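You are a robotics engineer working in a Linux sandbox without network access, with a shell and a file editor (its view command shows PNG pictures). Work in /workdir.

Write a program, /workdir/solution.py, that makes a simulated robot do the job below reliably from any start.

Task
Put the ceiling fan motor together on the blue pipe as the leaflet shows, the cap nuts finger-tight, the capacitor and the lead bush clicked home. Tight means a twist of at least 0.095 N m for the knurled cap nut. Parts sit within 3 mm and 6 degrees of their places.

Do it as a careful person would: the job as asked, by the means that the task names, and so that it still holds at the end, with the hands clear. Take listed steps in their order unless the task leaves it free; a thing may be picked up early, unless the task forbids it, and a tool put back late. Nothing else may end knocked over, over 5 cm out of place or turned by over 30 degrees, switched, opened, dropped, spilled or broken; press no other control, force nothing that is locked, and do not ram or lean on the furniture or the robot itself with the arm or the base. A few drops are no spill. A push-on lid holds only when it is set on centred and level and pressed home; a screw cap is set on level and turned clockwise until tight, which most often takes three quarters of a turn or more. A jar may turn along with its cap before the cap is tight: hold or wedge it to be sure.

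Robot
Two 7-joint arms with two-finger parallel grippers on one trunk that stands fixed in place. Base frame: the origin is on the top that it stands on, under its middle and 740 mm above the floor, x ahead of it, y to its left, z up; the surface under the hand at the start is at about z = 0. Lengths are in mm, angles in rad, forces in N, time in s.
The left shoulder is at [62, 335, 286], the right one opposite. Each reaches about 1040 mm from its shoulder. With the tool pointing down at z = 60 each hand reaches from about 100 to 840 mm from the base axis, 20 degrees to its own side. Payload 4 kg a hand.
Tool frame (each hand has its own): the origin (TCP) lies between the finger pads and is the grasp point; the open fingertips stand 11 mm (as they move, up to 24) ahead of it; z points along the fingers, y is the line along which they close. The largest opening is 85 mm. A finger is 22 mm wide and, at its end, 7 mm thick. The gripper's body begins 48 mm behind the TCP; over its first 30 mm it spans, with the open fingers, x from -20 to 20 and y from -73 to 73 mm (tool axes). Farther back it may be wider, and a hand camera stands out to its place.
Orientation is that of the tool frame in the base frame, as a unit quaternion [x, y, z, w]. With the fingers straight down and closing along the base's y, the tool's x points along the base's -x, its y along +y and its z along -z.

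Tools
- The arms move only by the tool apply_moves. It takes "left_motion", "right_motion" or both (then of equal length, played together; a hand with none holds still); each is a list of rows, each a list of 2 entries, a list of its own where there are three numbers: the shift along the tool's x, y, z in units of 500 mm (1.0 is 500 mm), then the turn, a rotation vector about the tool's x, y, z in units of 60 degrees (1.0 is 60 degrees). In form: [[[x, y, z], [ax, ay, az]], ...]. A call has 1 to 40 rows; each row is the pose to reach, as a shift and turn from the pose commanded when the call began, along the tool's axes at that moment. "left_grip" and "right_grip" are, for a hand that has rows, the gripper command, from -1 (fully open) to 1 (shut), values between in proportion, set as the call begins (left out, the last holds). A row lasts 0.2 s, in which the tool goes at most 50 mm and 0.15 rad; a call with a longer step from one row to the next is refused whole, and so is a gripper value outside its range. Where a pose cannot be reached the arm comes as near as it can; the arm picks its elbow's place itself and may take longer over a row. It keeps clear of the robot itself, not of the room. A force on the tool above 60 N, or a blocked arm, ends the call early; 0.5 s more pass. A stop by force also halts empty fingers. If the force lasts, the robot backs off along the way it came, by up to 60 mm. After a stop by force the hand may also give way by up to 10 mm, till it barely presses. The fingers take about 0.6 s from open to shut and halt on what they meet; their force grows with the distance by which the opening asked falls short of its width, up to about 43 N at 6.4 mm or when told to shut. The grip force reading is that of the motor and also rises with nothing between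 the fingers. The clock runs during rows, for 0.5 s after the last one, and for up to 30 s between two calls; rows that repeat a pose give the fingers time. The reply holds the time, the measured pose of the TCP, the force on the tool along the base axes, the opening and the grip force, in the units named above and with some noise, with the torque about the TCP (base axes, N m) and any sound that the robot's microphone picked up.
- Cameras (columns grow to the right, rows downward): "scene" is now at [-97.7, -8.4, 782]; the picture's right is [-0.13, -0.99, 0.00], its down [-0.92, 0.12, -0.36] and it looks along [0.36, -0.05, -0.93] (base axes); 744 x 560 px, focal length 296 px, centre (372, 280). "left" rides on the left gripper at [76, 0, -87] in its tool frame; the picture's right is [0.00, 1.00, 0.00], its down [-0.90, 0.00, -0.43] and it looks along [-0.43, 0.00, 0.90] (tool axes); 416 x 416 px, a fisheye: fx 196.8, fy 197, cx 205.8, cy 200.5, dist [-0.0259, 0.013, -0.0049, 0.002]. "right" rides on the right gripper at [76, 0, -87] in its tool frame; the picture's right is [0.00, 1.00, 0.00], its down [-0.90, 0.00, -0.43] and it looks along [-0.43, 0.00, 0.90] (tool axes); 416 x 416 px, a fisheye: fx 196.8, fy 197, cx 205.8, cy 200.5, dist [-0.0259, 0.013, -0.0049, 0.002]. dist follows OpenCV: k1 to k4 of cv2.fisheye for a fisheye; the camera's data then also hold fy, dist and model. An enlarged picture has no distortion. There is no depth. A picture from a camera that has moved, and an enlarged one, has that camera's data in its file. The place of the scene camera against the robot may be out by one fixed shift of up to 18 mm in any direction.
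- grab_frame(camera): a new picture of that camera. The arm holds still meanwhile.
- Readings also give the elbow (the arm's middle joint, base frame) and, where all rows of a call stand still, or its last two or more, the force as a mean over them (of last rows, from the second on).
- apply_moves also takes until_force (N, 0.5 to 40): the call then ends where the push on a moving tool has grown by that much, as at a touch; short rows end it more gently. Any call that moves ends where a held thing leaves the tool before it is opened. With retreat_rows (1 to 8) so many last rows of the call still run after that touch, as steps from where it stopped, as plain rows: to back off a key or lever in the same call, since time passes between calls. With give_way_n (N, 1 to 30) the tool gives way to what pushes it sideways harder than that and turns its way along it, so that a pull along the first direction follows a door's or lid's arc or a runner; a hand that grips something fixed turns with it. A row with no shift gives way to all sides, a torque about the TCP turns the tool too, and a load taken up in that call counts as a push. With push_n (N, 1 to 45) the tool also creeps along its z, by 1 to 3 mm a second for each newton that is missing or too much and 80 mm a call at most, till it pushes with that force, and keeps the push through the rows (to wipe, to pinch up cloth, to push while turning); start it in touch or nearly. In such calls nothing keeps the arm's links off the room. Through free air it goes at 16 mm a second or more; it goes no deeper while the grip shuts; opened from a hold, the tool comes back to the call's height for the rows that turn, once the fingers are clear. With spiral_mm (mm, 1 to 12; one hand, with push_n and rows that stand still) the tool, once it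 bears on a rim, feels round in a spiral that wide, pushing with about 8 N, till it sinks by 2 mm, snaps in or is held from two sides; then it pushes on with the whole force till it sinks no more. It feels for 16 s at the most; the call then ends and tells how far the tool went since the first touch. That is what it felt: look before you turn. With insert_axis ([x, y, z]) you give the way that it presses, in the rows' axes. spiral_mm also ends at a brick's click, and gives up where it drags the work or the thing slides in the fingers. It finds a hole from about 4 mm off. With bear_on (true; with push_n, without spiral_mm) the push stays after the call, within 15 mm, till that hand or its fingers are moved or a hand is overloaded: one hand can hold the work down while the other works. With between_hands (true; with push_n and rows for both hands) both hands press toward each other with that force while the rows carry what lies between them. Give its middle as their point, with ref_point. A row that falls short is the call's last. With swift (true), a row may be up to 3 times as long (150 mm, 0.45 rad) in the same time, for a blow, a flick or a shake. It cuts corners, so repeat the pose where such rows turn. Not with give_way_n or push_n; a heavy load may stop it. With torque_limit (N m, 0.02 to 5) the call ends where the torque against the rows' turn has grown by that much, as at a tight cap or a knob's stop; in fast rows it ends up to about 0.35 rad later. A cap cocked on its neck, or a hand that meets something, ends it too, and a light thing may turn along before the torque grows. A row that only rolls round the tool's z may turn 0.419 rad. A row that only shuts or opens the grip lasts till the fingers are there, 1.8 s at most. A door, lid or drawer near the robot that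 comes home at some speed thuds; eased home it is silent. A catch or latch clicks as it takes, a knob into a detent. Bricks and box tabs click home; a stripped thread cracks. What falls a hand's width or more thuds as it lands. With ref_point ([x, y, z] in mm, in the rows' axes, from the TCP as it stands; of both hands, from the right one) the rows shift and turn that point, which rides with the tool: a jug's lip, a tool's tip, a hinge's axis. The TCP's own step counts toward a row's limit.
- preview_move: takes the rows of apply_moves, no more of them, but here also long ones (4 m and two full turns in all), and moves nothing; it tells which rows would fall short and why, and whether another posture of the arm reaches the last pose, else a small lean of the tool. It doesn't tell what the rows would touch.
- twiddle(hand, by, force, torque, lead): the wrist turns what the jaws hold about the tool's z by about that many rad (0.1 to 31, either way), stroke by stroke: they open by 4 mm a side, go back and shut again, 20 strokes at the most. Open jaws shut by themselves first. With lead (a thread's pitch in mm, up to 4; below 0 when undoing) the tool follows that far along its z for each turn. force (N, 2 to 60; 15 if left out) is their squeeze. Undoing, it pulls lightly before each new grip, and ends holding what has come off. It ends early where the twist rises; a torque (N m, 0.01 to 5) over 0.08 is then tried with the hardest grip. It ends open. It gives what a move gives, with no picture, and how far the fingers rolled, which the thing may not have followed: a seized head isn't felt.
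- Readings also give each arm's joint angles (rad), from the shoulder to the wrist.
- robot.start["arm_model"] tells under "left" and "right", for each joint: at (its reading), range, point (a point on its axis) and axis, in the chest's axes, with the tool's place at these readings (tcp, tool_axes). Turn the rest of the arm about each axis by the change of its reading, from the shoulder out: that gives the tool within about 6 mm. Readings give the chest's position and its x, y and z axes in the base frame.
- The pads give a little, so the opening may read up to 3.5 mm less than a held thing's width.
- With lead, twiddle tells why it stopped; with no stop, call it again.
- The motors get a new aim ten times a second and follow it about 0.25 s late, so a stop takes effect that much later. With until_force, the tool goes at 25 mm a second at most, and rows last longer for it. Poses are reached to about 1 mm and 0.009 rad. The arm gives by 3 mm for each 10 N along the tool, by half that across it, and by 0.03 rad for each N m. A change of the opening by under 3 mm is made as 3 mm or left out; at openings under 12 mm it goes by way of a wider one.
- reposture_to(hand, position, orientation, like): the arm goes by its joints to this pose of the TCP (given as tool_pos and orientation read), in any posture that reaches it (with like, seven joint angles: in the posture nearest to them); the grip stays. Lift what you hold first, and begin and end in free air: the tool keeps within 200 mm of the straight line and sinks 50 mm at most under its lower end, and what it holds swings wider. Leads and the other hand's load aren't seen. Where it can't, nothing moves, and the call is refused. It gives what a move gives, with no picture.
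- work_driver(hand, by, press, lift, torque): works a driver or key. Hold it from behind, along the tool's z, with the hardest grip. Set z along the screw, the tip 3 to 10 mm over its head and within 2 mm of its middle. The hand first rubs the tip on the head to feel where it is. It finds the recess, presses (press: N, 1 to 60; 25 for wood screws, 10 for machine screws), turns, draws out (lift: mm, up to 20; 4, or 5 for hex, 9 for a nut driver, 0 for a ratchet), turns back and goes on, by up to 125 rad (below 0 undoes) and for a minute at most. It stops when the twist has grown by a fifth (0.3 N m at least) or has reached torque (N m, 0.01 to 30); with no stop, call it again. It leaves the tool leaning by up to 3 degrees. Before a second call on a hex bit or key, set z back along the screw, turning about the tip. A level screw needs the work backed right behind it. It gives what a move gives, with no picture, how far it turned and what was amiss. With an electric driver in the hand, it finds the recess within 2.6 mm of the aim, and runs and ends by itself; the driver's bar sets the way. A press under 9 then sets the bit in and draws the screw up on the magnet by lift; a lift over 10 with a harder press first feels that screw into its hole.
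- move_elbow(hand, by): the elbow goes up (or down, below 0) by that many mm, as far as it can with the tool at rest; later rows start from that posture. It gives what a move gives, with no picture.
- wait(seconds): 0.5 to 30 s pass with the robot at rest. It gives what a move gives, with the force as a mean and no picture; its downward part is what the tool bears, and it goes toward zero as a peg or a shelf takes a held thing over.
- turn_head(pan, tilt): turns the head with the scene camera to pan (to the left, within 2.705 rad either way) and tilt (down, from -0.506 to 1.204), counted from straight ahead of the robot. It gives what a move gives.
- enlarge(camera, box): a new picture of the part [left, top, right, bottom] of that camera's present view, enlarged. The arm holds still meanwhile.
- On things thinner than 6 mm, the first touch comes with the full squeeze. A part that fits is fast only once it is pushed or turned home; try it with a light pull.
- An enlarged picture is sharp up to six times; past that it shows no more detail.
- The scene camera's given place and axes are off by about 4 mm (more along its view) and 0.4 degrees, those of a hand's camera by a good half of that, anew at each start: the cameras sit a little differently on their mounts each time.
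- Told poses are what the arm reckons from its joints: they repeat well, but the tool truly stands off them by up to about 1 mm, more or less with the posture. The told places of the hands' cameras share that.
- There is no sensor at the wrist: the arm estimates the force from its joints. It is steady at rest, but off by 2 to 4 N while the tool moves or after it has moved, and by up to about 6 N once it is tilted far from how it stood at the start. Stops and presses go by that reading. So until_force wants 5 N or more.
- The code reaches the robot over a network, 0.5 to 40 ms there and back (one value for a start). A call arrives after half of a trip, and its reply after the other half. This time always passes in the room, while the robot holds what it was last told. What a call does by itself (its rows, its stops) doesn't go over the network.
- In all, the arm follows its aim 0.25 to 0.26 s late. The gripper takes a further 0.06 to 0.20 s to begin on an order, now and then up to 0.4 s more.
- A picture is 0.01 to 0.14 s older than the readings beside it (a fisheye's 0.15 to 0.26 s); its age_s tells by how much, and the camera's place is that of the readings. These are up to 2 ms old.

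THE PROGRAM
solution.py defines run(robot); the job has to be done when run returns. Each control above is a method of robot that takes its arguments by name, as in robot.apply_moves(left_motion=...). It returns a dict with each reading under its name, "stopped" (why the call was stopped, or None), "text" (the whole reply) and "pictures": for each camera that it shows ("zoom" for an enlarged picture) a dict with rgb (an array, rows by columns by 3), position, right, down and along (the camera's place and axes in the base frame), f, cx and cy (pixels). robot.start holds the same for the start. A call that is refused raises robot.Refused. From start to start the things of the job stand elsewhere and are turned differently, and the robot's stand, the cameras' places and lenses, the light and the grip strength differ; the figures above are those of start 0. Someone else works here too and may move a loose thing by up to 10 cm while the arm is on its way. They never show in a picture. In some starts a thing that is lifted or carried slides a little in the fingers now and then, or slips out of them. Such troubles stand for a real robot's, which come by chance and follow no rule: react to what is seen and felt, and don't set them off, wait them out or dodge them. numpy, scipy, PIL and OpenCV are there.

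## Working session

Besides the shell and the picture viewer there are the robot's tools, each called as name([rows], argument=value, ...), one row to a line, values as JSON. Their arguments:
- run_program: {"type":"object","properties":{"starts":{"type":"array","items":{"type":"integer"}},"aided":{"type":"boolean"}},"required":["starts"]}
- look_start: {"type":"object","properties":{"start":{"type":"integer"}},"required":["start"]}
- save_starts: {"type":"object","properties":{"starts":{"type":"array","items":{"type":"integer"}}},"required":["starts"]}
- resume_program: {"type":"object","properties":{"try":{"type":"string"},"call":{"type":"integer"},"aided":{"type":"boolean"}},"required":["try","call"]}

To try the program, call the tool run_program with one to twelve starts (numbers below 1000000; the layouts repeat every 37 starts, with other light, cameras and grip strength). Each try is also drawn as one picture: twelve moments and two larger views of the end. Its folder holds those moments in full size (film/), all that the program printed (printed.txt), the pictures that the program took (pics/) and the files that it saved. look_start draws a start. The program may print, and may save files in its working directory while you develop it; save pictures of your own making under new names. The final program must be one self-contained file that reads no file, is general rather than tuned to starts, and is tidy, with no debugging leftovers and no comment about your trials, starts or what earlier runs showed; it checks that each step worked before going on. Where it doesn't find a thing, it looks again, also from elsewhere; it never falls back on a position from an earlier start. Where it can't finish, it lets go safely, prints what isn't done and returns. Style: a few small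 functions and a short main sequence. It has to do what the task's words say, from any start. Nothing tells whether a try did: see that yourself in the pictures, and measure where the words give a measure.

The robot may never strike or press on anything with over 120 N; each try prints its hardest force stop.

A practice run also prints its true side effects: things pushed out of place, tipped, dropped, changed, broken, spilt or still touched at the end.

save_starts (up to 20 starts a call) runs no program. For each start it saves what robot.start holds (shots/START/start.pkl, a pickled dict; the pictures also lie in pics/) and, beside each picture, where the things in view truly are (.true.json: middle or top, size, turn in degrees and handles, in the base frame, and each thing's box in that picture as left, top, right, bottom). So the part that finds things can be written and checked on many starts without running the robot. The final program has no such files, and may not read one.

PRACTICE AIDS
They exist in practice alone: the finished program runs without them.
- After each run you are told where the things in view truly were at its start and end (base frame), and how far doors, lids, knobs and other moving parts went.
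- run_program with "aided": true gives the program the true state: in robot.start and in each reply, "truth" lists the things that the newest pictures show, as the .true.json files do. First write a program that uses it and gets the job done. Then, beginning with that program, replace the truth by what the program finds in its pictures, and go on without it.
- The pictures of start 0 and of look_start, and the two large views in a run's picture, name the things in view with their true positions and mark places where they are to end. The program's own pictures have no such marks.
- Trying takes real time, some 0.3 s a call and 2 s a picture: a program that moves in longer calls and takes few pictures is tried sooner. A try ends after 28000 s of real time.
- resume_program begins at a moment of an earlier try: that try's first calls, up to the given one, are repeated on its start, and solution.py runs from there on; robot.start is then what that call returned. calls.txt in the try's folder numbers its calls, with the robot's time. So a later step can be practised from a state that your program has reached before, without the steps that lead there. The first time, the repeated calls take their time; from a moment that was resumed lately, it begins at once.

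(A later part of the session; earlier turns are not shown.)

```bash
cd /workdir; grep -n TROUBLE runs/035_start38/log.txt | cut -c1-140; /tmp/L 035_start38 505 655 170 | grep -v -E 'fit (is_seated|measure|locate)' | cut -c1-175; grep ' update ' runs/035_start38/log.txt | tail -3 | cut -c1-500
```

```text
658: 436   1200 TROUBLE nut: the thread did not take
715: 471   1425 TROUBLE clip: it slipped out
808: 528   1539 TROUBLE capacitor: it slipped out
1001: 649   1837 TROUBLE Stopped, since no capacitor was found where it can be taken. Not fitted: capacitor, bush
505 fit misplacement q 1.00 x 2.60 0.65 -0.00 [387.3 96.4 44.7 | tilt 0.0 yaw -90.0] 
506 . apply l  [386.4  95.7 214.1] F [-0.4 -1.3 -0.3] gap 19.9  
507 . apply l  [387.3  96.4 193.7] F [-0.9  0.6  0.8] gap 19.9  
508 . apply l {'until_force': 7.0} [387.3  96.1 138.2] F [-1.2 -0.6  6.9] gap 19.9  
509 . apply l {'left_grip': 0.22} [387.1  96.2 138.1] F [-0.1 -1.8 -0.7] gap 32.8  
510 . apply l  [387.   95.8 185.6] F [-1.   0.5 -0.5] gap 32.8  
511 . apply l  [387.1  96.5 213.9] F [ 0.3 -0.8 -0.3] gap 32.8  
511 confirm left clip  
512 seated clip True -1.0 not listed 
512 handle capacitor
512 look_into [526.2 -96.1  30. ] right
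513 . repos l  [330.1 329.5 340.3] F [ 0.3 -0.9 -0.4] gap 32.8  
514 . repos l  [549.8 330.  620.1] F [ 0.6 -0.2 -1. ] gap 32.8  
515 . repos r  [ 330.2 -329.6  339.6] F [ 0.7 -0.4  0.5] gap 25.6  
516 . repos r  [ 495.4 -113.   214.7] F [-2.  -0.2  0.3] gap 25.6  
517 . apply r {'right_grip': -1.0} [ 495.8 -113.4  215.5] F [-0.8  0.2 -1.2] gap 85.3  
518 sight right capacitor [535.3 -74.6 13.5 | tilt 90.0 yaw -107.2] tool [525.9 -105.0 30.0 | tilt 25.3 yaw -107.2]
519 . repos r  [ 518.2 -129.2  211.1] F [-1.5  0.2  0.9] gap 85.3  
521 . apply r {'right_grip': 0.08} [ 518.  -129.3  212.2] F [-1.9  0.1  0.1] gap 39.7  
522 . apply r  [ 518.  -129.7   83.3] F [-2.   1.1  3.2] gap 39.7  
524 . apply r  [ 515.7 -125.6   74.9] F [-1.6  0.1  1.2] gap 39.7  
525 . apply r {'until_force': 8} [ 522.9 -103.7   30.1] F [-1.  -0.5  1.4] gap 39.7  
526 . apply r {'right_grip': 1.0} [ 522.8 -103.6   30. ] F [-1.3 -0.4  1.4] gap 27.3  
527 . apply r  [ 514.5 -128.5   83.8] F [-0.9 -0.3  0.3] gap 0.0 stopped in row 5 (right hand): the held thing left the tool 
528 . apply r  [ 515.1 -128.8  211.7] F [-1.8  0.5  1.3] gap 0.0  
528 TROUBLE capacitor: it slipped out
529 . wait  
529 survey
530 . repos r  [ 329.6 -329.9  339.7] F [-1.7  1.7  0.2] gap 0.0  
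531 . repos r  [ 550.3 -329.8  619.9] F [-3.1 -2.3  2. ] gap 0.0  
539 survey
547 handle capacitor
547 look_into [384.7  95.8  85. ]
548 . repos l  [329.8 329.7 339.9] F [0.1 1.6 0.4] gap 32.8  
549 . repos l  [347.  117.5 214.9] F [-0.1  2.5  1.6] gap 32.8  
550 . apply l {'left_grip': -1.0} [347.7 117.6 214.8] F [-0.1  1.6  1.5] gap 85.3  
551 search 
551 look_into [437.7 151.3   5. ]
552 . repos l  [410.7 136.2 214.9] F [-1.3 -1.  -0.7] gap 85.3  
553 look_into [447.7  51.3   5. ]
554 . repos l  [491.4  51.7 214.9] F [-0.8  0.2 -0.1] gap 85.3  
555 look_into [137.7 371.3   5. ]
556 . repos l  [175.2 393.6 214.8] F [ 0.1 -0.2  0.5] gap 85.3  
557 look_into [207.7 561.3   5. ]
558 . repos l  [206.5 530.3 215.2] F [-0.9  0.1 -0.6] gap 85.3  
559 look_into [ 127.7 -368.7    5. ]
560 . repos l  [329.6 119.6 339.9] F [-0.1  1.3  0.7] gap 85.3  
561 . repos l  [ 302.2 -268.6  215.3] F [0.7 0.6 1. ] gap 85.3  
562 look_into [707.7 331.3   5. ]
563 . repos l  [330.3 330.3 339.9] F [-0.6 -0.1 -0.9] gap 85.3  
564 . repos l  [680.8 347.3 214.2] F [-0.7 -0.2  1.1] gap 85.3  
565 look_into [447.7 -98.7   5. ]
566 . repos l  [329.7 330.3 339.7] F [ 2.7 -0.6  0.5] gap 85.3  
567 . repos l  [432.4 -71.9 214.6] F [0.  0.8 0.4] gap 85.3  
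568 handle capacitor
568 look_into [ 547.5 -120.    30. ] 
569 . repos l  [329.4 330.6 340.6] F [-0.1 -0.1  0.1] gap 85.3  
570 . repos l  [550.2 330.2 620. ] F [ 1.9  0.5 -2.6] gap 85.3  
571 . repos r  [ 329.6 -329.8  339.8] F [0.1 0.8 0.5] gap 0.0  
572 . repos r  [ 574.4 -134.6  214.9] F [-2.2  0.6  0.1] gap 0.0  
573 . apply r {'right_grip': -1.0} [ 574.4 -134.7  215.1] F [-2.4  0.1  0.1] gap 84.8  
574 survey
575 . repos r  [ 329.6 -329.6  340.5] F [-0.5 -0.9  1.4] gap 84.8  
576 . repos r  [ 549.5 -330.5  620.6] F [-2.2 -2.1  2. ] gap 84.8  
584 handle capacitor
584 look_into [ 548.8 -118.4   30. ] 
585 . repos r  [ 329.8 -329.9  340. ] F [-0.3 -0.5  1.3] gap 84.8  
586 . repos r  [ 549.6 -149.1  214.9] F [-1.5  0.4  0.2] gap 84.8  
587 look_into [384.7  95.8  85. ]
588 . repos r  [384.1  95.3 214.6] F [-0.8 -1.3  2.2] gap 84.8  
589 search 
589 look_into [457.7 121.3   5. ]
590 . repos r  [ 329.2 -330.4  340.4] F [-1.   0.1  1.5] gap 84.8  
591 . repos r  [ 550.4 -329.4  619.7] F [-3.6 -4.2  1.1] gap 84.8  
592 . repos l  [330.1 329.7 339.7] F [ 0.3  1.1 -0.3] gap 85.3  
593 . repos l  [495.6 143.9 214.5] F [-0.1 -1.6 -0.3] gap 85.3  
594 look_into [137.7 371.3   5. ]
595 . repos l  [176.2 349.6 215.5] F [ 0.6 -2.   1.6] gap 85.3  
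596 look_into [207.7 571.3   5. ]
597 . repos l  [251.7 572.1 215. ] F [-0.4  1.4  0.2] gap 85.3  
598 look_into [ 127.7 -368.7    5. ]
599 . repos l  [330.1 329.8 339.7] F [-0.5  1.4 -1. ] gap 85.3  
600 . repos l  [549.9 329.9 619.8] F [0.5 0.7 0.1] gap 85.3  
601 . repos r  [ 330.1 -330.1  339.9] F [-1.2  0.  -0.1] gap 84.8  
602 . repos r  [ 165.6 -390.1  215. ] F [-1.2  0.3 -0.1] gap 84.8  
603 look_into [707.7 331.3   5. ]
604 . repos r  [ 330.4 -330.2  340.6] F [-1.7  0.2  0.5] gap 84.8  
605 . repos r  [ 550.  -329.6  620.2] F [-2.4 -2.2  2. ] gap 84.8  
606 . repos l  [330.2 329.6 340.3] F [ 2.1  1.5 -0.3] gap 85.3  
607 . repos l  [685.1 368.9 214.9] F [-0.4 -1.1  1.8] gap 85.3  
608 look_into [447.7 -98.7   5. ]
609 . repos l  [330.1 329.8 340. ] F [ 0.5  0.7 -1.3] gap 85.3  
610 . repos l  [ 409.9 -121.3  215.5] F [0.9 0.8 0.1] gap 85.3  
611 handle capacitor
611 look_into [ 547.4 -116.3   30. ] 
612 . repos l  [531.7 -89.9 215.4] F [ 0.2 -1.2  0.8] gap 85.3  
613 survey
614 . repos l  [329.7 330.  339.5] F [ 2.4 -0.2  0.1] gap 85.3  
615 . repos l  [550.  330.5 619.9] F [ 1.4 -1.5  0.2] gap 85.3  
623 handle capacitor
623 look_into [ 546.4 -121.2   30. ] 
624 . repos r  [ 329.8 -330.2  340.3] F [-0.1  0.   1.2] gap 84.8  
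625 . repos r  [385.3 -27.4 214.8] F [-1.2 -2.9  4.4] gap 84.8  
626 look_into [384.7  95.8  85. ]
627 . repos r  [384.8  94.8 215.3] F [-1.8  0.1  1.1] gap 84.8  
628 search 
628 look_into [437.7 151.3   5. ]
629 . repos r  [ 330.1 -329.9  339.9] F [ 0.5 -0.3  0.4] gap 84.8  
630 . repos r  [ 550.3 -329.7  620.6] F [-2.9 -3.5  3. ] gap 84.8  
631 . repos l  [329.9 330.  339.7] F [1.3 1.  0.9] gap 85.3  
632 . repos l  [459.5 189.6 214.7] F [-0.2  0.9  1.1] gap 85.3  
633 look_into [137.7 371.3   5. ]
634 . repos l  [136.6 415.4 215.1] F [-0.2  0.1 -0.7] gap 85.3  
635 look_into [447.7  51.3   5. ]
636 . repos l  [272.2 -49.4 215.1] F [2.8 1.4 1.4] gap 85.3  
637 look_into [207.7 551.3   5. ]
638 . repos l  [382.2 449.8 214.8] F [-0.1 -1.1  2. ] gap 85.3  
639 look_into [ 127.7 -368.7    5. ]
640 . repos l  [ 198.9 -328.   215. ] F [-0.8 -0.9 -0.3] gap 85.3  
641 look_into [707.7 331.3   5. ]
642 . repos l  [330.  120.6 339.6] F [0.9 0.2 0.7] gap 85.3  
643 . repos l  [533.4 432.5 214.7] F [ 0.3 -1.3 -1.3] gap 85.3  
644 handle capacitor
644 look_into [ 542.1 -118.5   30. ] 
645 . repos l  [330.2 329.9 339.6] F [-1.   0.1 -1.3] gap 85.3  
646 . repos l  [549.7 330.4 619.9] F [ 1.3  0.1 -0.5] gap 85.3  
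647 . repos r  [ 330.2 -329.7  340.2] F [-0.5 -0.4  2.3] gap 84.8  
648 . repos r  [ 448.6 -279.9  214.7] F [-1.9 -1.4  2.2] gap 84.8  
649 TROUBLE Stopped, since no capacitor was found where it can be taken. Not fitted: capacitor, bush
650 . repos r  [ 330.2 -329.9  339.9] F [-1.3  0.3  0.4] gap 84.8  
651 . repos r  [ 549.3 -329.6  620.3] F [-3.7 -3.8  0.3] gap 84.8  
651 END
 641   1805 update rest 411,-84 99; bush 501,-31 99; lying capacitor 542,-119 85; rail 302,327 99
 644   1816 update rest 411,-84 99; bush 501,-31 99; lying capacitor 542,-119 85; rail 302,327 99
 649   1837 update rest 416,-91 83; lying capacitor 548,-115 76; bush 503,-31 100; rail 302,327 99
```

View /workdir/runs/035_start38/film.png

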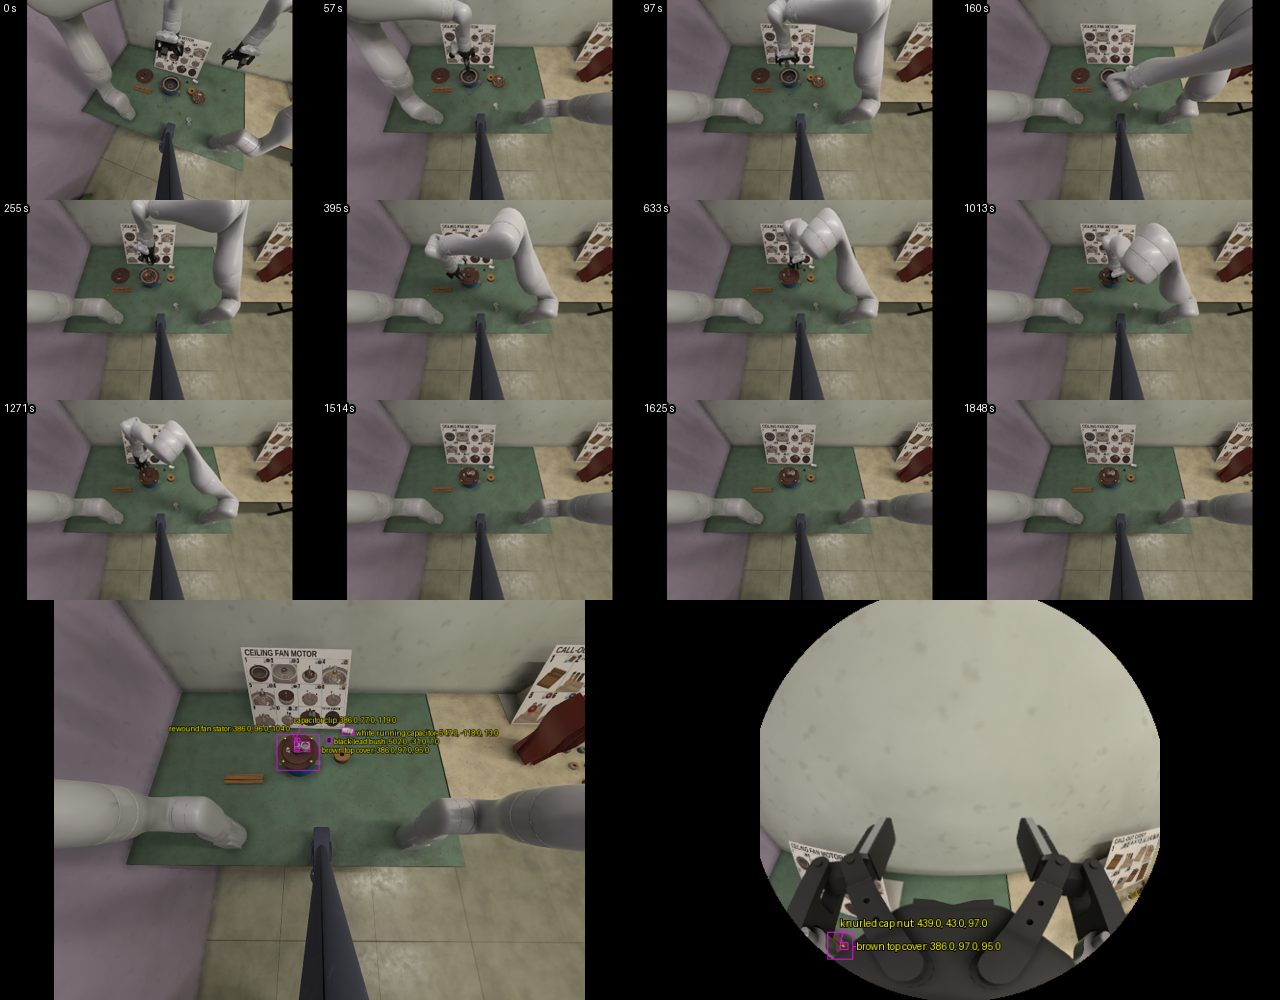

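```bash
cd /workdir; cat src/e_bench.py
```

```text
# ---------------------------------------------------------------- what is known of the table

COLUMNS = rod(52, 340, 60, 330), rod(52, 340, 60, -330)    # they carry the shoulders
ROBOT = np.array([*COLUMNS, rod(52, 75), rod(34, 135, 36, bottom=100), rod(35, 200, -10), rod(40, 400, -45, bottom=200)])
MAST = np.array([-70., 0.])    # it carries the head


class Bench:
    def __init__(self, plan):
        housings, leaflets = plan.find(HOUSING_ON_PIPE), plan.find(LEAFLET)
        if not housings or not leaflets:
            raise Failed('the housing or the leaflet is not to be seen')
        self.leaflet, self.walls = leaflets[0][1], plan.table()
        self.set_site(housings[0][1] @ turn(z=np.round(heading(self.leaflet) / (np.pi / 2) - 1) * np.pi / 2))
        self.loose, self.upset = [], set()    # the things on the table, and the names of parts that may have fallen
        self.unseen = self.spots = np.zeros((0, 2))
        self.clearance = np.zeros(0)

    def set_site(self, pose):
        """Notes where the empty housing stands on the pipe; its x is towards the right of the leaflet."""
        self.site, self.housing = at_height(pose, 0), Thing('housing', at_height(pose, ON_PIPE))
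        self.fixed = [Thing('pipe', self.site), self.housing]

    def room(self, balls, loose):
        """The distance from each ball to each obstacle: tubes, the leaflet on its easel, and the walls."""
        x, y, inner, outer, bottom, top = np.vstack([ROBOT] + [thing.solids() for thing in self.fixed + loose]).T
        radial = np.hypot(balls[:, :1] - x, balls[:, 1:2] - y)
        side, level = np.maximum(inner - radial, radial - outer), np.maximum(bottom - balls[:, 2:3], balls[:, 2:3] - top)
        tubes = np.where((side > 0) & (level > 0), np.hypot(side, level), np.maximum(side, level))
        x, y, z = carry(inv(self.leaflet), balls[:, :3]).T
        leaflet = np.max([.5 * z - .866 * (x + 16), abs(y) - 222, z - 268, x - 190], 0)
        walls = np.minimum(balls[:, :2] - self.walls[0] + (100, 0), self.walls[1] - balls[:, :2]).min(1)
        return np.column_stack([tubes, leaflet, np.where(balls[:, 2] > 30, walls, 999)]) - balls[:, 3:]

    def room_at(self, places, height, loose):
        return self.room(raised(raised(places, height), 0), loose).min(1)

    def others(self, thing):
        """What the hand has to keep clear of when it takes this thing."""
        return [other for other in self.loose
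                if other is not thing and not other.suspected and (thing.name, other.name) != ('washer', 'rail')]

    def fitted(self):
        """The names of the parts of which no more are needed."""
        names = [thing.name for thing in self.fixed]
        return {name for name in names if name not in ('nut', 'washer') or names.count(name) == len(STUDS)}

    def is_fixed(self, thing):
        return any(other.name == thing.name and apart(other.pose, thing.pose) < 8 for other in self.fixed)

    def hidden(self, eye, point, loose):
        line = point + (eye - point) * np.linspace(.1, 1, 120)[:, None] ** 2
        return self.room(raised(line, 0), loose)[:, :-1].min() < 0

    def update(self, plan):
        """Takes in the things that the plan shows, and forgets those that it shows to be gone."""
        found, fitted = [], self.fitted()
        old = [thing for thing in self.loose
               if thing.part not in fitted and plan.bare(thing) < .9 and (thing.score or not plan.takes_in(thing))]
        for name, kind in KINDS.items():
            for score, pose in plan.find(kind) if kind.marks else ():
                new = Thing(name, pose, score)
                bigger = [thing for thing in old if thing.part != new.part and not thing.suspected
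                          and (thing.kind.radius > 1.4 * kind.radius or thing.name == 'housing')]
                if new.part not in fitted and plan.takes_in(new) and not self.explained(new, plan, found + bigger):
                    found.append(self.settled(new, plan, found + old))
                    old = [thing for thing in old
                           if not new.stands_for(thing) and not (thing.part == new.part and plan.bare(thing) > .4)]
        self.loose = found + old
        for thing, other in product(self.loose, repeat=2):
            thing.suspected |= thing.part == other.part and thing.kind.radius > 20 and other.score > thing.score + .2
        for name, level in product(sorted(self.upset - fitted), (8, 44, 88)):
            self.find_on_things(plan, name.replace('stator', 'leaning stator'), level)
        self.unseen = self.unseen[plan.covered(self.unseen)]

    def find_on_things(self, plan, name, level):
        """Takes in parts that seem to have fallen onto the motor or another thing of about this height."""
        kind, known = KINDS[name], self.fixed + self.loose
        x, y, inner, outer, _, top = np.vstack([thing.solids() for thing in known if not thing.suspected]).T
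        for score, pose in plan.find(replace(kind, level=kind.level + level, least=.8 * kind.least), 240):
            radial = np.hypot(x - pose[0, 3], y - pose[1, 3])
            floor = top[(inner - 3 < radial) & (radial < outer + 3) & (outer > 20)].max(initial=-99)
            new = Thing(name, at_height(pose, floor), score / 2, suspected=True)
            if abs(floor - level) < 12 and not any(new.stands_for(thing) for thing in known if thing.part == new.part):
                self.loose.append(new)

    def explained(self, thing, plan, known):
        """Whether the line of sight to a supposed thing meets one that is known."""
        level = thing.kind.level if thing.name == 'washer' else 5
        end = np.append(plan.slide(at(thing.pose)[:2], thing.kind.level, level), level)
        return self.hidden(plan.eye, end, known) or self.room(raised([end], 4), known).min() < 0

    def settled(self, thing, plan, known):
        """The thing as it lies: the housing maybe on the pipe, a washer on its rail, a capacitor's print towards x."""
        xy = at(thing.pose)[:2]
        if thing.name == 'lying capacitor':
            ahead, behind = (plan.share_at('lighter', thing, way * patch(range(4, 18), range(-7, 8))) for way in (1, -1))
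            thing.pose = thing.pose @ turn(z=np.pi * (behind > ahead))
        if thing.name == 'housing':
            on_pipe = shift(*plan.slide(xy, thing.kind.level, HOUSING_ON_PIPE.level), ON_PIPE)
            thing.pose = (on_pipe if apart(on_pipe, self.site) < 40 else thing.pose) @ turn(z=heading(self.site))
        if thing.name == 'washer':
            thing.pose = shift(*plan.slide(xy, thing.kind.level, 3))
            for rail in (other for other in known if other.name == 'rail'):
                x, y, _ = carry(inv(rail.pose), np.append(xy, 0))
                if abs(x) < 85 and abs(y) < 23:
                    z, yaw = (RIDGE, 0) if abs(y) < 7.5 else (LEDGE, np.sign(y) * np.pi / 2)
                    thing.pose = shift(*xy, z) @ turn(z=heading(rail.pose) + yaw)
        return thing

    def start_over(self, plan):
        """Takes in a plan of the whole table."""
        self.walls, self.leaflet = plan.table(), (plan.find(LEAFLET) or [(0, self.leaflet)])[0][1]
        cells, self.spots = (patch(*(np.arange(low + 20, high - 15, step) for low, high in self.walls.T)) for step in (10, 25))
        x, y, _ = carry(inv(self.leaflet), raised(cells, 0)).T
        self.unseen = cells[((x < -25) | (abs(y) > 240)) & (length(cells) > 100)]
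        self.update(plan)
        sure = [thing for thing in self.loose if thing.score > .65 or thing.kind.radius > 20]
        self.unseen = self.unseen[(self.room_at(self.unseen, 2, sure) > 7) & (self.room_at(self.unseen, 40, []) > 5)]
        self.clearance = plan.clearance(self.spots)

    def hiding_place(self):
        """Places that no camera has seen, the middle of them first; wide ones near the housing are likeliest."""
        near = length(self.unseen[:, None] - self.unseen) < 70
        best = np.argmax(np.minimum(near.sum(1), 50) - length(self.unseen - at(self.site)[:2]) / 8)
        others = self.unseen[near[best]]
        return np.vstack([self.unseen[best], others[::1 + len(others) // 8]])

    def mark_seen(self, eye, middle):
        distances = length(self.unseen - middle)
        self.unseen = self.unseen[[d > 110 or self.hidden(eye, np.append(xy, 5), self.loose)
                                   for xy, d in zip(self.unseen, distances)]]

    def free_spots(self, radius):
        """(cost, xy) of the best bare places for a thing this big."""
        room = np.min([self.clearance, *(self.room_at(self.spots, z, self.loose) for z in (2, 40))], 0) - radius
        away = length(self.spots - at(self.site)[:2]) - radius
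        costs = away / 60 + np.maximum(50 - room, 0) / 4 + np.maximum(200 - self.spots[:, 0], 0) / 20
        costs[(room < 8) | (away < 120)] = np.inf
        return [(costs[i], self.spots[i]) for i in np.argsort(costs)[:80] if costs[i] < np.inf]

    def count(self, name):
        return sum(thing.part == name for thing in self.loose)

    def lacks(self, names):
        """Whether fewer parts are known than this list names."""
        return any(self.count(name) < names.count(name) for name in names)

    def in_the_way(self, name):
        """The parts that may crowd the one of this name, or cover it if it is not known, the likeliest first."""
        wanted = [thing for thing in self.loose if thing.part == name]
        others = [thing for thing in self.loose if thing.kind.width and thing.part != name and not thing.suspected]
        if not wanted:
            return sorted((thing for thing in others if thing.kind.radius > 50), key=lambda thing: thing.kind.radius)
        gaps = {thing: apart(thing.pose, wanted[0].pose) - thing.kind.radius for thing in others}
        return sorted((thing for thing in others if gaps[thing] < 70), key=gaps.get)
```

```bash
cd /workdir; cat src/f_steps.py; cat /tmp/pg.py
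```

```text
# ---------------------------------------------------------------- the steps of the leaflet

@dataclass(eq=False)
class Step:
    """Heights are those of the part's foot; xy and the guide are in the frame of the site."""
    name: str
    home: float = 0.          # where it ends
    held: float = 0.          # where it comes to rest in the fingers
    entry: float = 0.         # where it can first meet something
    guide: tuple = ()         # edges to aim it by, and their height
    xy: tuple = (0., 0.)
    yaws: tuple = FULL_TURN   # the headings it may have
    slack: float = 4.5        # how much higher it may seem to rest
    sag: float = 0.           # how far its seat tilts outwards when it is pressed
    finish: str = ''
    aside: Thing = None       # instead of all that: this thing is to be moved to a free place

    def seat(self, site, yaw):
        return site @ shift(*self.xy, self.home) @ turn(y=self.sag) @ turn(z=yaw)

    def takes(self, thing):
        return thing.part == self.name and (not self.aside or apart(thing.pose, self.aside.pose) < thing.kind.radius + 25)


FLANGE, SHAFT = (KINDS['housing'].edges + STUD_ENDS, ON_PIPE), (KINDS['stator'].edges[:1], 44.7)
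HOUSING = Step('housing', ON_PIPE, ON_PIPE, 49, (KINDS['pipe'].edges, 0), yaws=(0.,))
STEPS = (
    Step('black bearing', 44, 46.5, 98, FLANGE, slack=2),
    Step('stator', 45, 45, 98, (KINDS['black bearing'].edges, 44)),
    Step('spacer', 82, 91, 163, SHAFT),
    Step('blue bearing', 91, 92.5, 163, SHAFT),
    Step('cover', 83, 83, 163, FLANGE, yaws=FULL_TURN[::6]),
    *(Step('washer', 86.6, 91.5, 98, ((end,), ON_PIPE), xy, slack=3.5) for xy, end in zip(STUDS, STUD_ENDS)),
    *(Step('nut', 90, 96, 98, ((end,), ON_PIPE), xy, slack=8, finish='screw') for xy, end in zip(STUDS, STUD_ENDS)),
    Step('clip', 111, 111, 163, SHAFT, yaws=(0.,)),
    Step('capacitor', 114, 118.8, 163, (KINDS['clip'].edges, 111), (CUP, 0), sag=.07, finish='click'),
    Step('bush', 153, 153.8, 163, SHAFT, finish='click'))
SMALL_PARTS = [step.name for step in STEPS if KINDS[step.name].radius < 50 and step.name != 'washer']


# ---------------------------------------------------------------- choosing how to go about it

CLEAR = 190.    # fingertips and loads travel at this height
LOW = 80.       # but for the housing, which must not fall far
SPARE = 12.     # the fingers open this much wider than the part


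@dataclass
class Grasp:
    arm: Arm
    thing: Thing       # as it is known on the table
    part: Thing        # as it will be held: a lying capacitor may be taken as one that is to stand
    grip: np.ndarray   # the tool in the part's frame
    firm: bool         # if not, it is only good for getting the part out of a corner

    @property
    def pose(self):
        return self.part.pose @ self.grip

    @property
    def gap(self):
        return self.part.kind.width + (SPARE if self.firm else SPARE / 2)

    @property
    def flush(self):
        """Whether the part is so thin that the fingertips have to touch what it lies on."""
        tips = carry(self.grip, [(x, 0, fingertip(self.part.kind.width)) for x in (-11, 11)])
        return self.part.name == 'washer' and tips[:, 2].min() > 0

    @property
    def load(self):
        return Thing(self.part.name.replace('leaning ', ''), inv(self.grip))


def grip_pose(kind, side, lean, depth, inset):
    """The tool in the frame of a part; the lower corner of the fingertips is this high and this far off the axis."""
    tips = shift(np.sign(lean) * (11 * np.cos(lean) - inset), 0, depth + 11 * abs(np.sin(lean)))
    return turn(z=side) @ tips @ pointing(0, lean) @ shift(z=-fingertip(kind.width))


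def inset_for(lean, rise):
    """The inset with which the edge of leaning fingertips rises at most this much from their corner to the axis."""
    return min(11 * np.cos(lean), rise / max(np.tan(abs(lean)), 1e-6))


def ways_to_raise(part):
    """(cost, part, grip, firm) of each way to take a part that lies on its side, so that it can be stood up."""
    kind = part.kind
    for lean in 1.13, .96, .8:
        beyond = min(5.5, (kind.radius - 1 - 11 * np.cos(lean)) / np.sin(lean))
        grip = turn(z=downhill(part.pose)) @ shift(z=kind.height / 2) @ pointing(0, lean) @ shift(z=beyond - fingertip(kind.width))
        yield 5 * (1.13 - lean) + 5 * max(0, 1 - beyond), part, grip, True


def ways_to_shift(part):
    """The same for taking it from above, so that it can be laid down where there is more room."""
    axis, kind = part.pose[:3, 2], part.kind
    flat = shift(*at(part.pose) + kind.height / 2 * axis - kind.radius * UP) @ turn(z=np.arctan2(axis[1], axis[0]))
    for cost, _, grip, firm in ways_to_hold(Thing(part.name, flat)):
        yield 30 + cost + 10 * abs(grip[1, 0]), part, inv(part.pose) @ flat @ grip, firm


def ways_to_pinch(washer):
    """The same for a washer: astride the ridge of its rail, or else with the fingertips on what it lies on."""
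    kind, tilted = washer.kind, washer.pose[2, 2] < .99
    on_ridge, on_ledge = (not tilted and abs(washer.pose[2, 3] - z) < 2 for z in (RIDGE, LEDGE))
    facing, aside = turn(z=tilted * downhill(washer.pose)), 6 * on_ledge - 5 * tilted
    for side, lean in product((0, np.pi) if tilted or on_ledge else kind.sides, (*kind.leans, .96, -.96)):
        cost, over_ridge = 2 * (lean != 0) + 3 * (lean < -.4) + 12 * lean ** 2, lean * np.cos(side)
        if on_ridge and abs(np.sin(side)) < .1:
            yield cost, washer, grip_pose(kind, side, lean, -5 if lean else -3, inset_for(lean, 2.5)), -.4 < lean < .6
        elif not on_ledge or over_ridge < -.7 or 0 <= over_ridge < .8:
            grip = shift(x=0 if lean else aside) @ grip_pose(kind, side, lean, kind.grip, inset_for(lean, .3))
            yield cost + (30 if lean else 10), washer, facing @ grip, abs(lean) < .2


def ways_to_hold(thing):
    """(cost, part, grip, firm) of each way to take a thing."""
    kind, lying = thing.kind, thing.name == 'lying capacitor'
    if thing.pose[2, 2] < .45:
        yield from (*ways_to_raise(thing), *ways_to_shift(thing))
        return
    if thing.name == 'washer':
        yield from ways_to_pinch(thing)
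        return
    for side, lean in product(kind.sides, kind.leans):
        yield 15 * lying + 2 * (lean != 0) + 12 * lean ** 2, thing, grip_pose(kind, side, lean, kind.grip, inset_for(lean, 2.5)), True
    if thing.part in SMALL_PARTS:
        for side, lean in product(kind.sides, (.17, .26, .35, -.17, -.26, -.35)):
            yield 25 + 15 * lying, thing, grip_pose(kind, side, lean, 1, 17), False
    for end in (0, np.pi) if lying else ():
        for cost, *way in ways_to_raise(Thing('capacitor', thing.pose @ turn(z=end) @ shift(-24, 0, 13.5) @ turn(y=np.pi / 2))):
            yield cost + 13 * end, *way


def lifted(pose, load=None):
    """The pose raised until the fingertips and the load are at travelling height."""
    height = min(carry(pose, (0, 0, 24))[2], (pose @ load.pose)[2, 3] if load else np.inf)
    return shift(z=max(0, (LOW if load and load.name == 'housing' else CLEAR) - height)) @ pose


def way_to_pick(grasp):
    """The grasp, the pose from which it is aimed, and the one above that."""
    hover = grasp.pose @ shift(z=-60)
    return [grasp.pose, hover, lifted(lifted(hover), grasp.load)]


def way_to_fit(seat, step, load):
    """The pose with the load at rest, one over it, one from which the guide is seen past the load, and one above."""
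    rest, over = (at_height(seat, z) @ inv(load.pose) for z in (step.held, step.entry + 25))
    aside = shift(*unit(over[:2, 0]) * -(load.kind.radius + 15)) @ over
    return [rest, over, aside, lifted(aside, load)]


def letting_go(load):
    """The tool pose that stands the load on the origin; else it is laid down, or tipped over if it is upside down."""
    pose, lean = inv(load.pose), {'upturned clip': -1.05, 'upturned bush': -.44}.get(load.name, 0)
    if pose[2, 2] > (-.6 if lean else -.35):
        pose = pointing(0, lean)
        pose = shift(z=-Thing(load.name, pose @ load.pose).bottom()) @ pose
    return shift(z=max(0, -lowest(hand_balls([pose], load.kind.width + SPARE)))) @ pose


def lowest(balls):
    return (balls[:, 2] - 1.2 * balls[:, 3]).min()


def between(path, count=5):
    return [shift(*(at(b) - at(a)) * t) @ a for a, b in zip(path, path[1:]) for t in np.arange(count) / count] + path[-1:]


def load_balls(poses, load):
    return raised(np.vstack([Thing(load.name, pose @ load.pose).rims() for pose in poses]), 0)


def crowding(bench, balls, loose):
    """A cost for coming near things; infinite on touching one, or where the robot would shy from itself."""
    rooms = bench.room(balls, loose)
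    shyness, room = 8 * (22 - rooms[balls[:, 2] > 60, :len(COLUMNS)].min(initial=22)), rooms.min(0)
    room[:len(ROBOT)] -= 8
    return np.inf if room.min() < -1.5 else shyness + .15 * (np.maximum(12 - room, 0) ** 2).sum()


def path_cost(bench, arm, path, gap, loose):
    """What speaks against taking the hand through these poses, the last of them first; infinite if it cannot."""
    joints = [arm.joints_for(pose) for pose in path]
    if any(q is None or (abs(q) > LIMITS).any() for q in joints):
        return np.inf
    balls = hand_balls(between(path), gap)
    if lowest(balls) < -1.5:
        return np.inf
    now = None if arm.parked else arm.joints_for(arm.pose)
    strain = max(0, (np.abs(joints) - LIMITS + .3).max()) + max(0, .75 - min(q[3] for q in joints))
    wrist = wrist_of(path[0])[:2]
    strain += .2 * max(0, abs(joints[0][4]) - .8) + max(0, 170 - length(wrist - arm.shoulder[:2] * (1, -1))) / 20
    strain += max(0, 105 - length(np.linspace(arm.shoulder[:2], wrist, 40) - MAST).min()) / 20
    strain += 1.5 * sum(length(wrist_of(path[-1]) - place) < 70 for place in arm.refused)
    cost = crowding(bench, balls, loose) + 20 * strain + 10 * max(0, np.ptp(joints, axis=0).max() - .9)
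    if joints[-1][0] * arm.left > 1.2:
        swing = hand_balls([arm.swung(path[-1], share) for share in np.arange(.3, 1, .1)], gap)
        cost += 4 + min(30, crowding(bench, swing + (0, 0, 0, 10), []))
    return cost + (3 if now is None else .3 * abs(joints[-1] - now).max()) + .2 * abs(joints[0][6])


def cheapest(options, further_cost):
    """The best of the (cost, option) pairs once the further cost is added, or None."""
    best, least = None, np.inf
    for cost, option in sorted(options, key=lambda pair: pair[0]):
        if cost >= least:
            break
        cost += further_cost(option, least - cost)
        if cost < least:
            best, least = option, cost
    return best


exec(open('/workdir/dev/lib.py').read())
def fitter(run,idx):
    st=pickle.load(open(f'/workdir/runs/{run}/states.pkl','rb'))[idx]; f=Fitter.__new__(Fitter); b=f.bench=Bench.__new__(Bench); vars(b).update(st['bench'])
    b.loose,b.fixed=([Thing(*t) for t in st[k]] for k in('loose','fixed')); b.housing=b.fixed[1]; f.tried=[]; f.eyes=[]; f.arms=[]
    s0=pickle.load(open('/workdir/shots/0/start.pkl','rb'))
    for side in 'left','right':
        a=Arm.__new__(Arm); a.side=side; a.left=1 if side=='left' else -1; a.shoulder=np.array([60.,330*a.left,286]); a.parked=True; a.refused=[]; a.load=None; a.gap=85
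        p=shift(*s0[side+'_tool_pos']); p[:3,:3]=Rotation.from_quat(s0[side+'_orientation']).as_matrix(); a.lens=carried_view(inv(p),s0['pictures'][side]); a.pose=p; f.arms.append(a)
    return f
def show(g): return 'NONE' if g is None else '%s tool %s lean %.0f yaw %.0f firm %s flush %s'%(g.arm.side,at(g.pose),np.degrees(np.arccos(-g.pose[2,2])),np.degrees(heading(g.pose)),g.firm,g.flush)
if __name__=='__main__':
    f=fitter('024_start22',8)
    for k in range(5):
        t=time.time(); g=f.plan_grasp(STEPS[8]); print(show(g),'%.1fs'%(time.time()-t)); f.tried.append((g.arm,g.pose))
    f=fitter('024_start30',11); f.bench.loose=[t for t in f.bench.loose if t.name!='nut']; site=f.bench.site
    for r in 120,95,80:
      for a in range(0,360,45):
        nut=Thing('nut',shift(*at(site)[:2]+r*np.array([.55,-.835]),6.9)@turn(z=np.radians(a))@turn(y=np.pi/2)@shift(z=-7.5)); f.bench.loose.append(nut)
        t=time.time(); g=f.plan_grasp(STEPS[11]); rest=g and f.plan_rest(g.arm,g.load)
        print(r,a,show(g),'|',None if rest is None else (at(rest),'lean %.0f'%np.degrees(np.arccos(-rest[2,2])),at(rest@g.load.pose),(rest@g.load.pose)[:3,2]),'%.1fs'%(time.time()-t)); f.bench.loose.remove(nut)
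```

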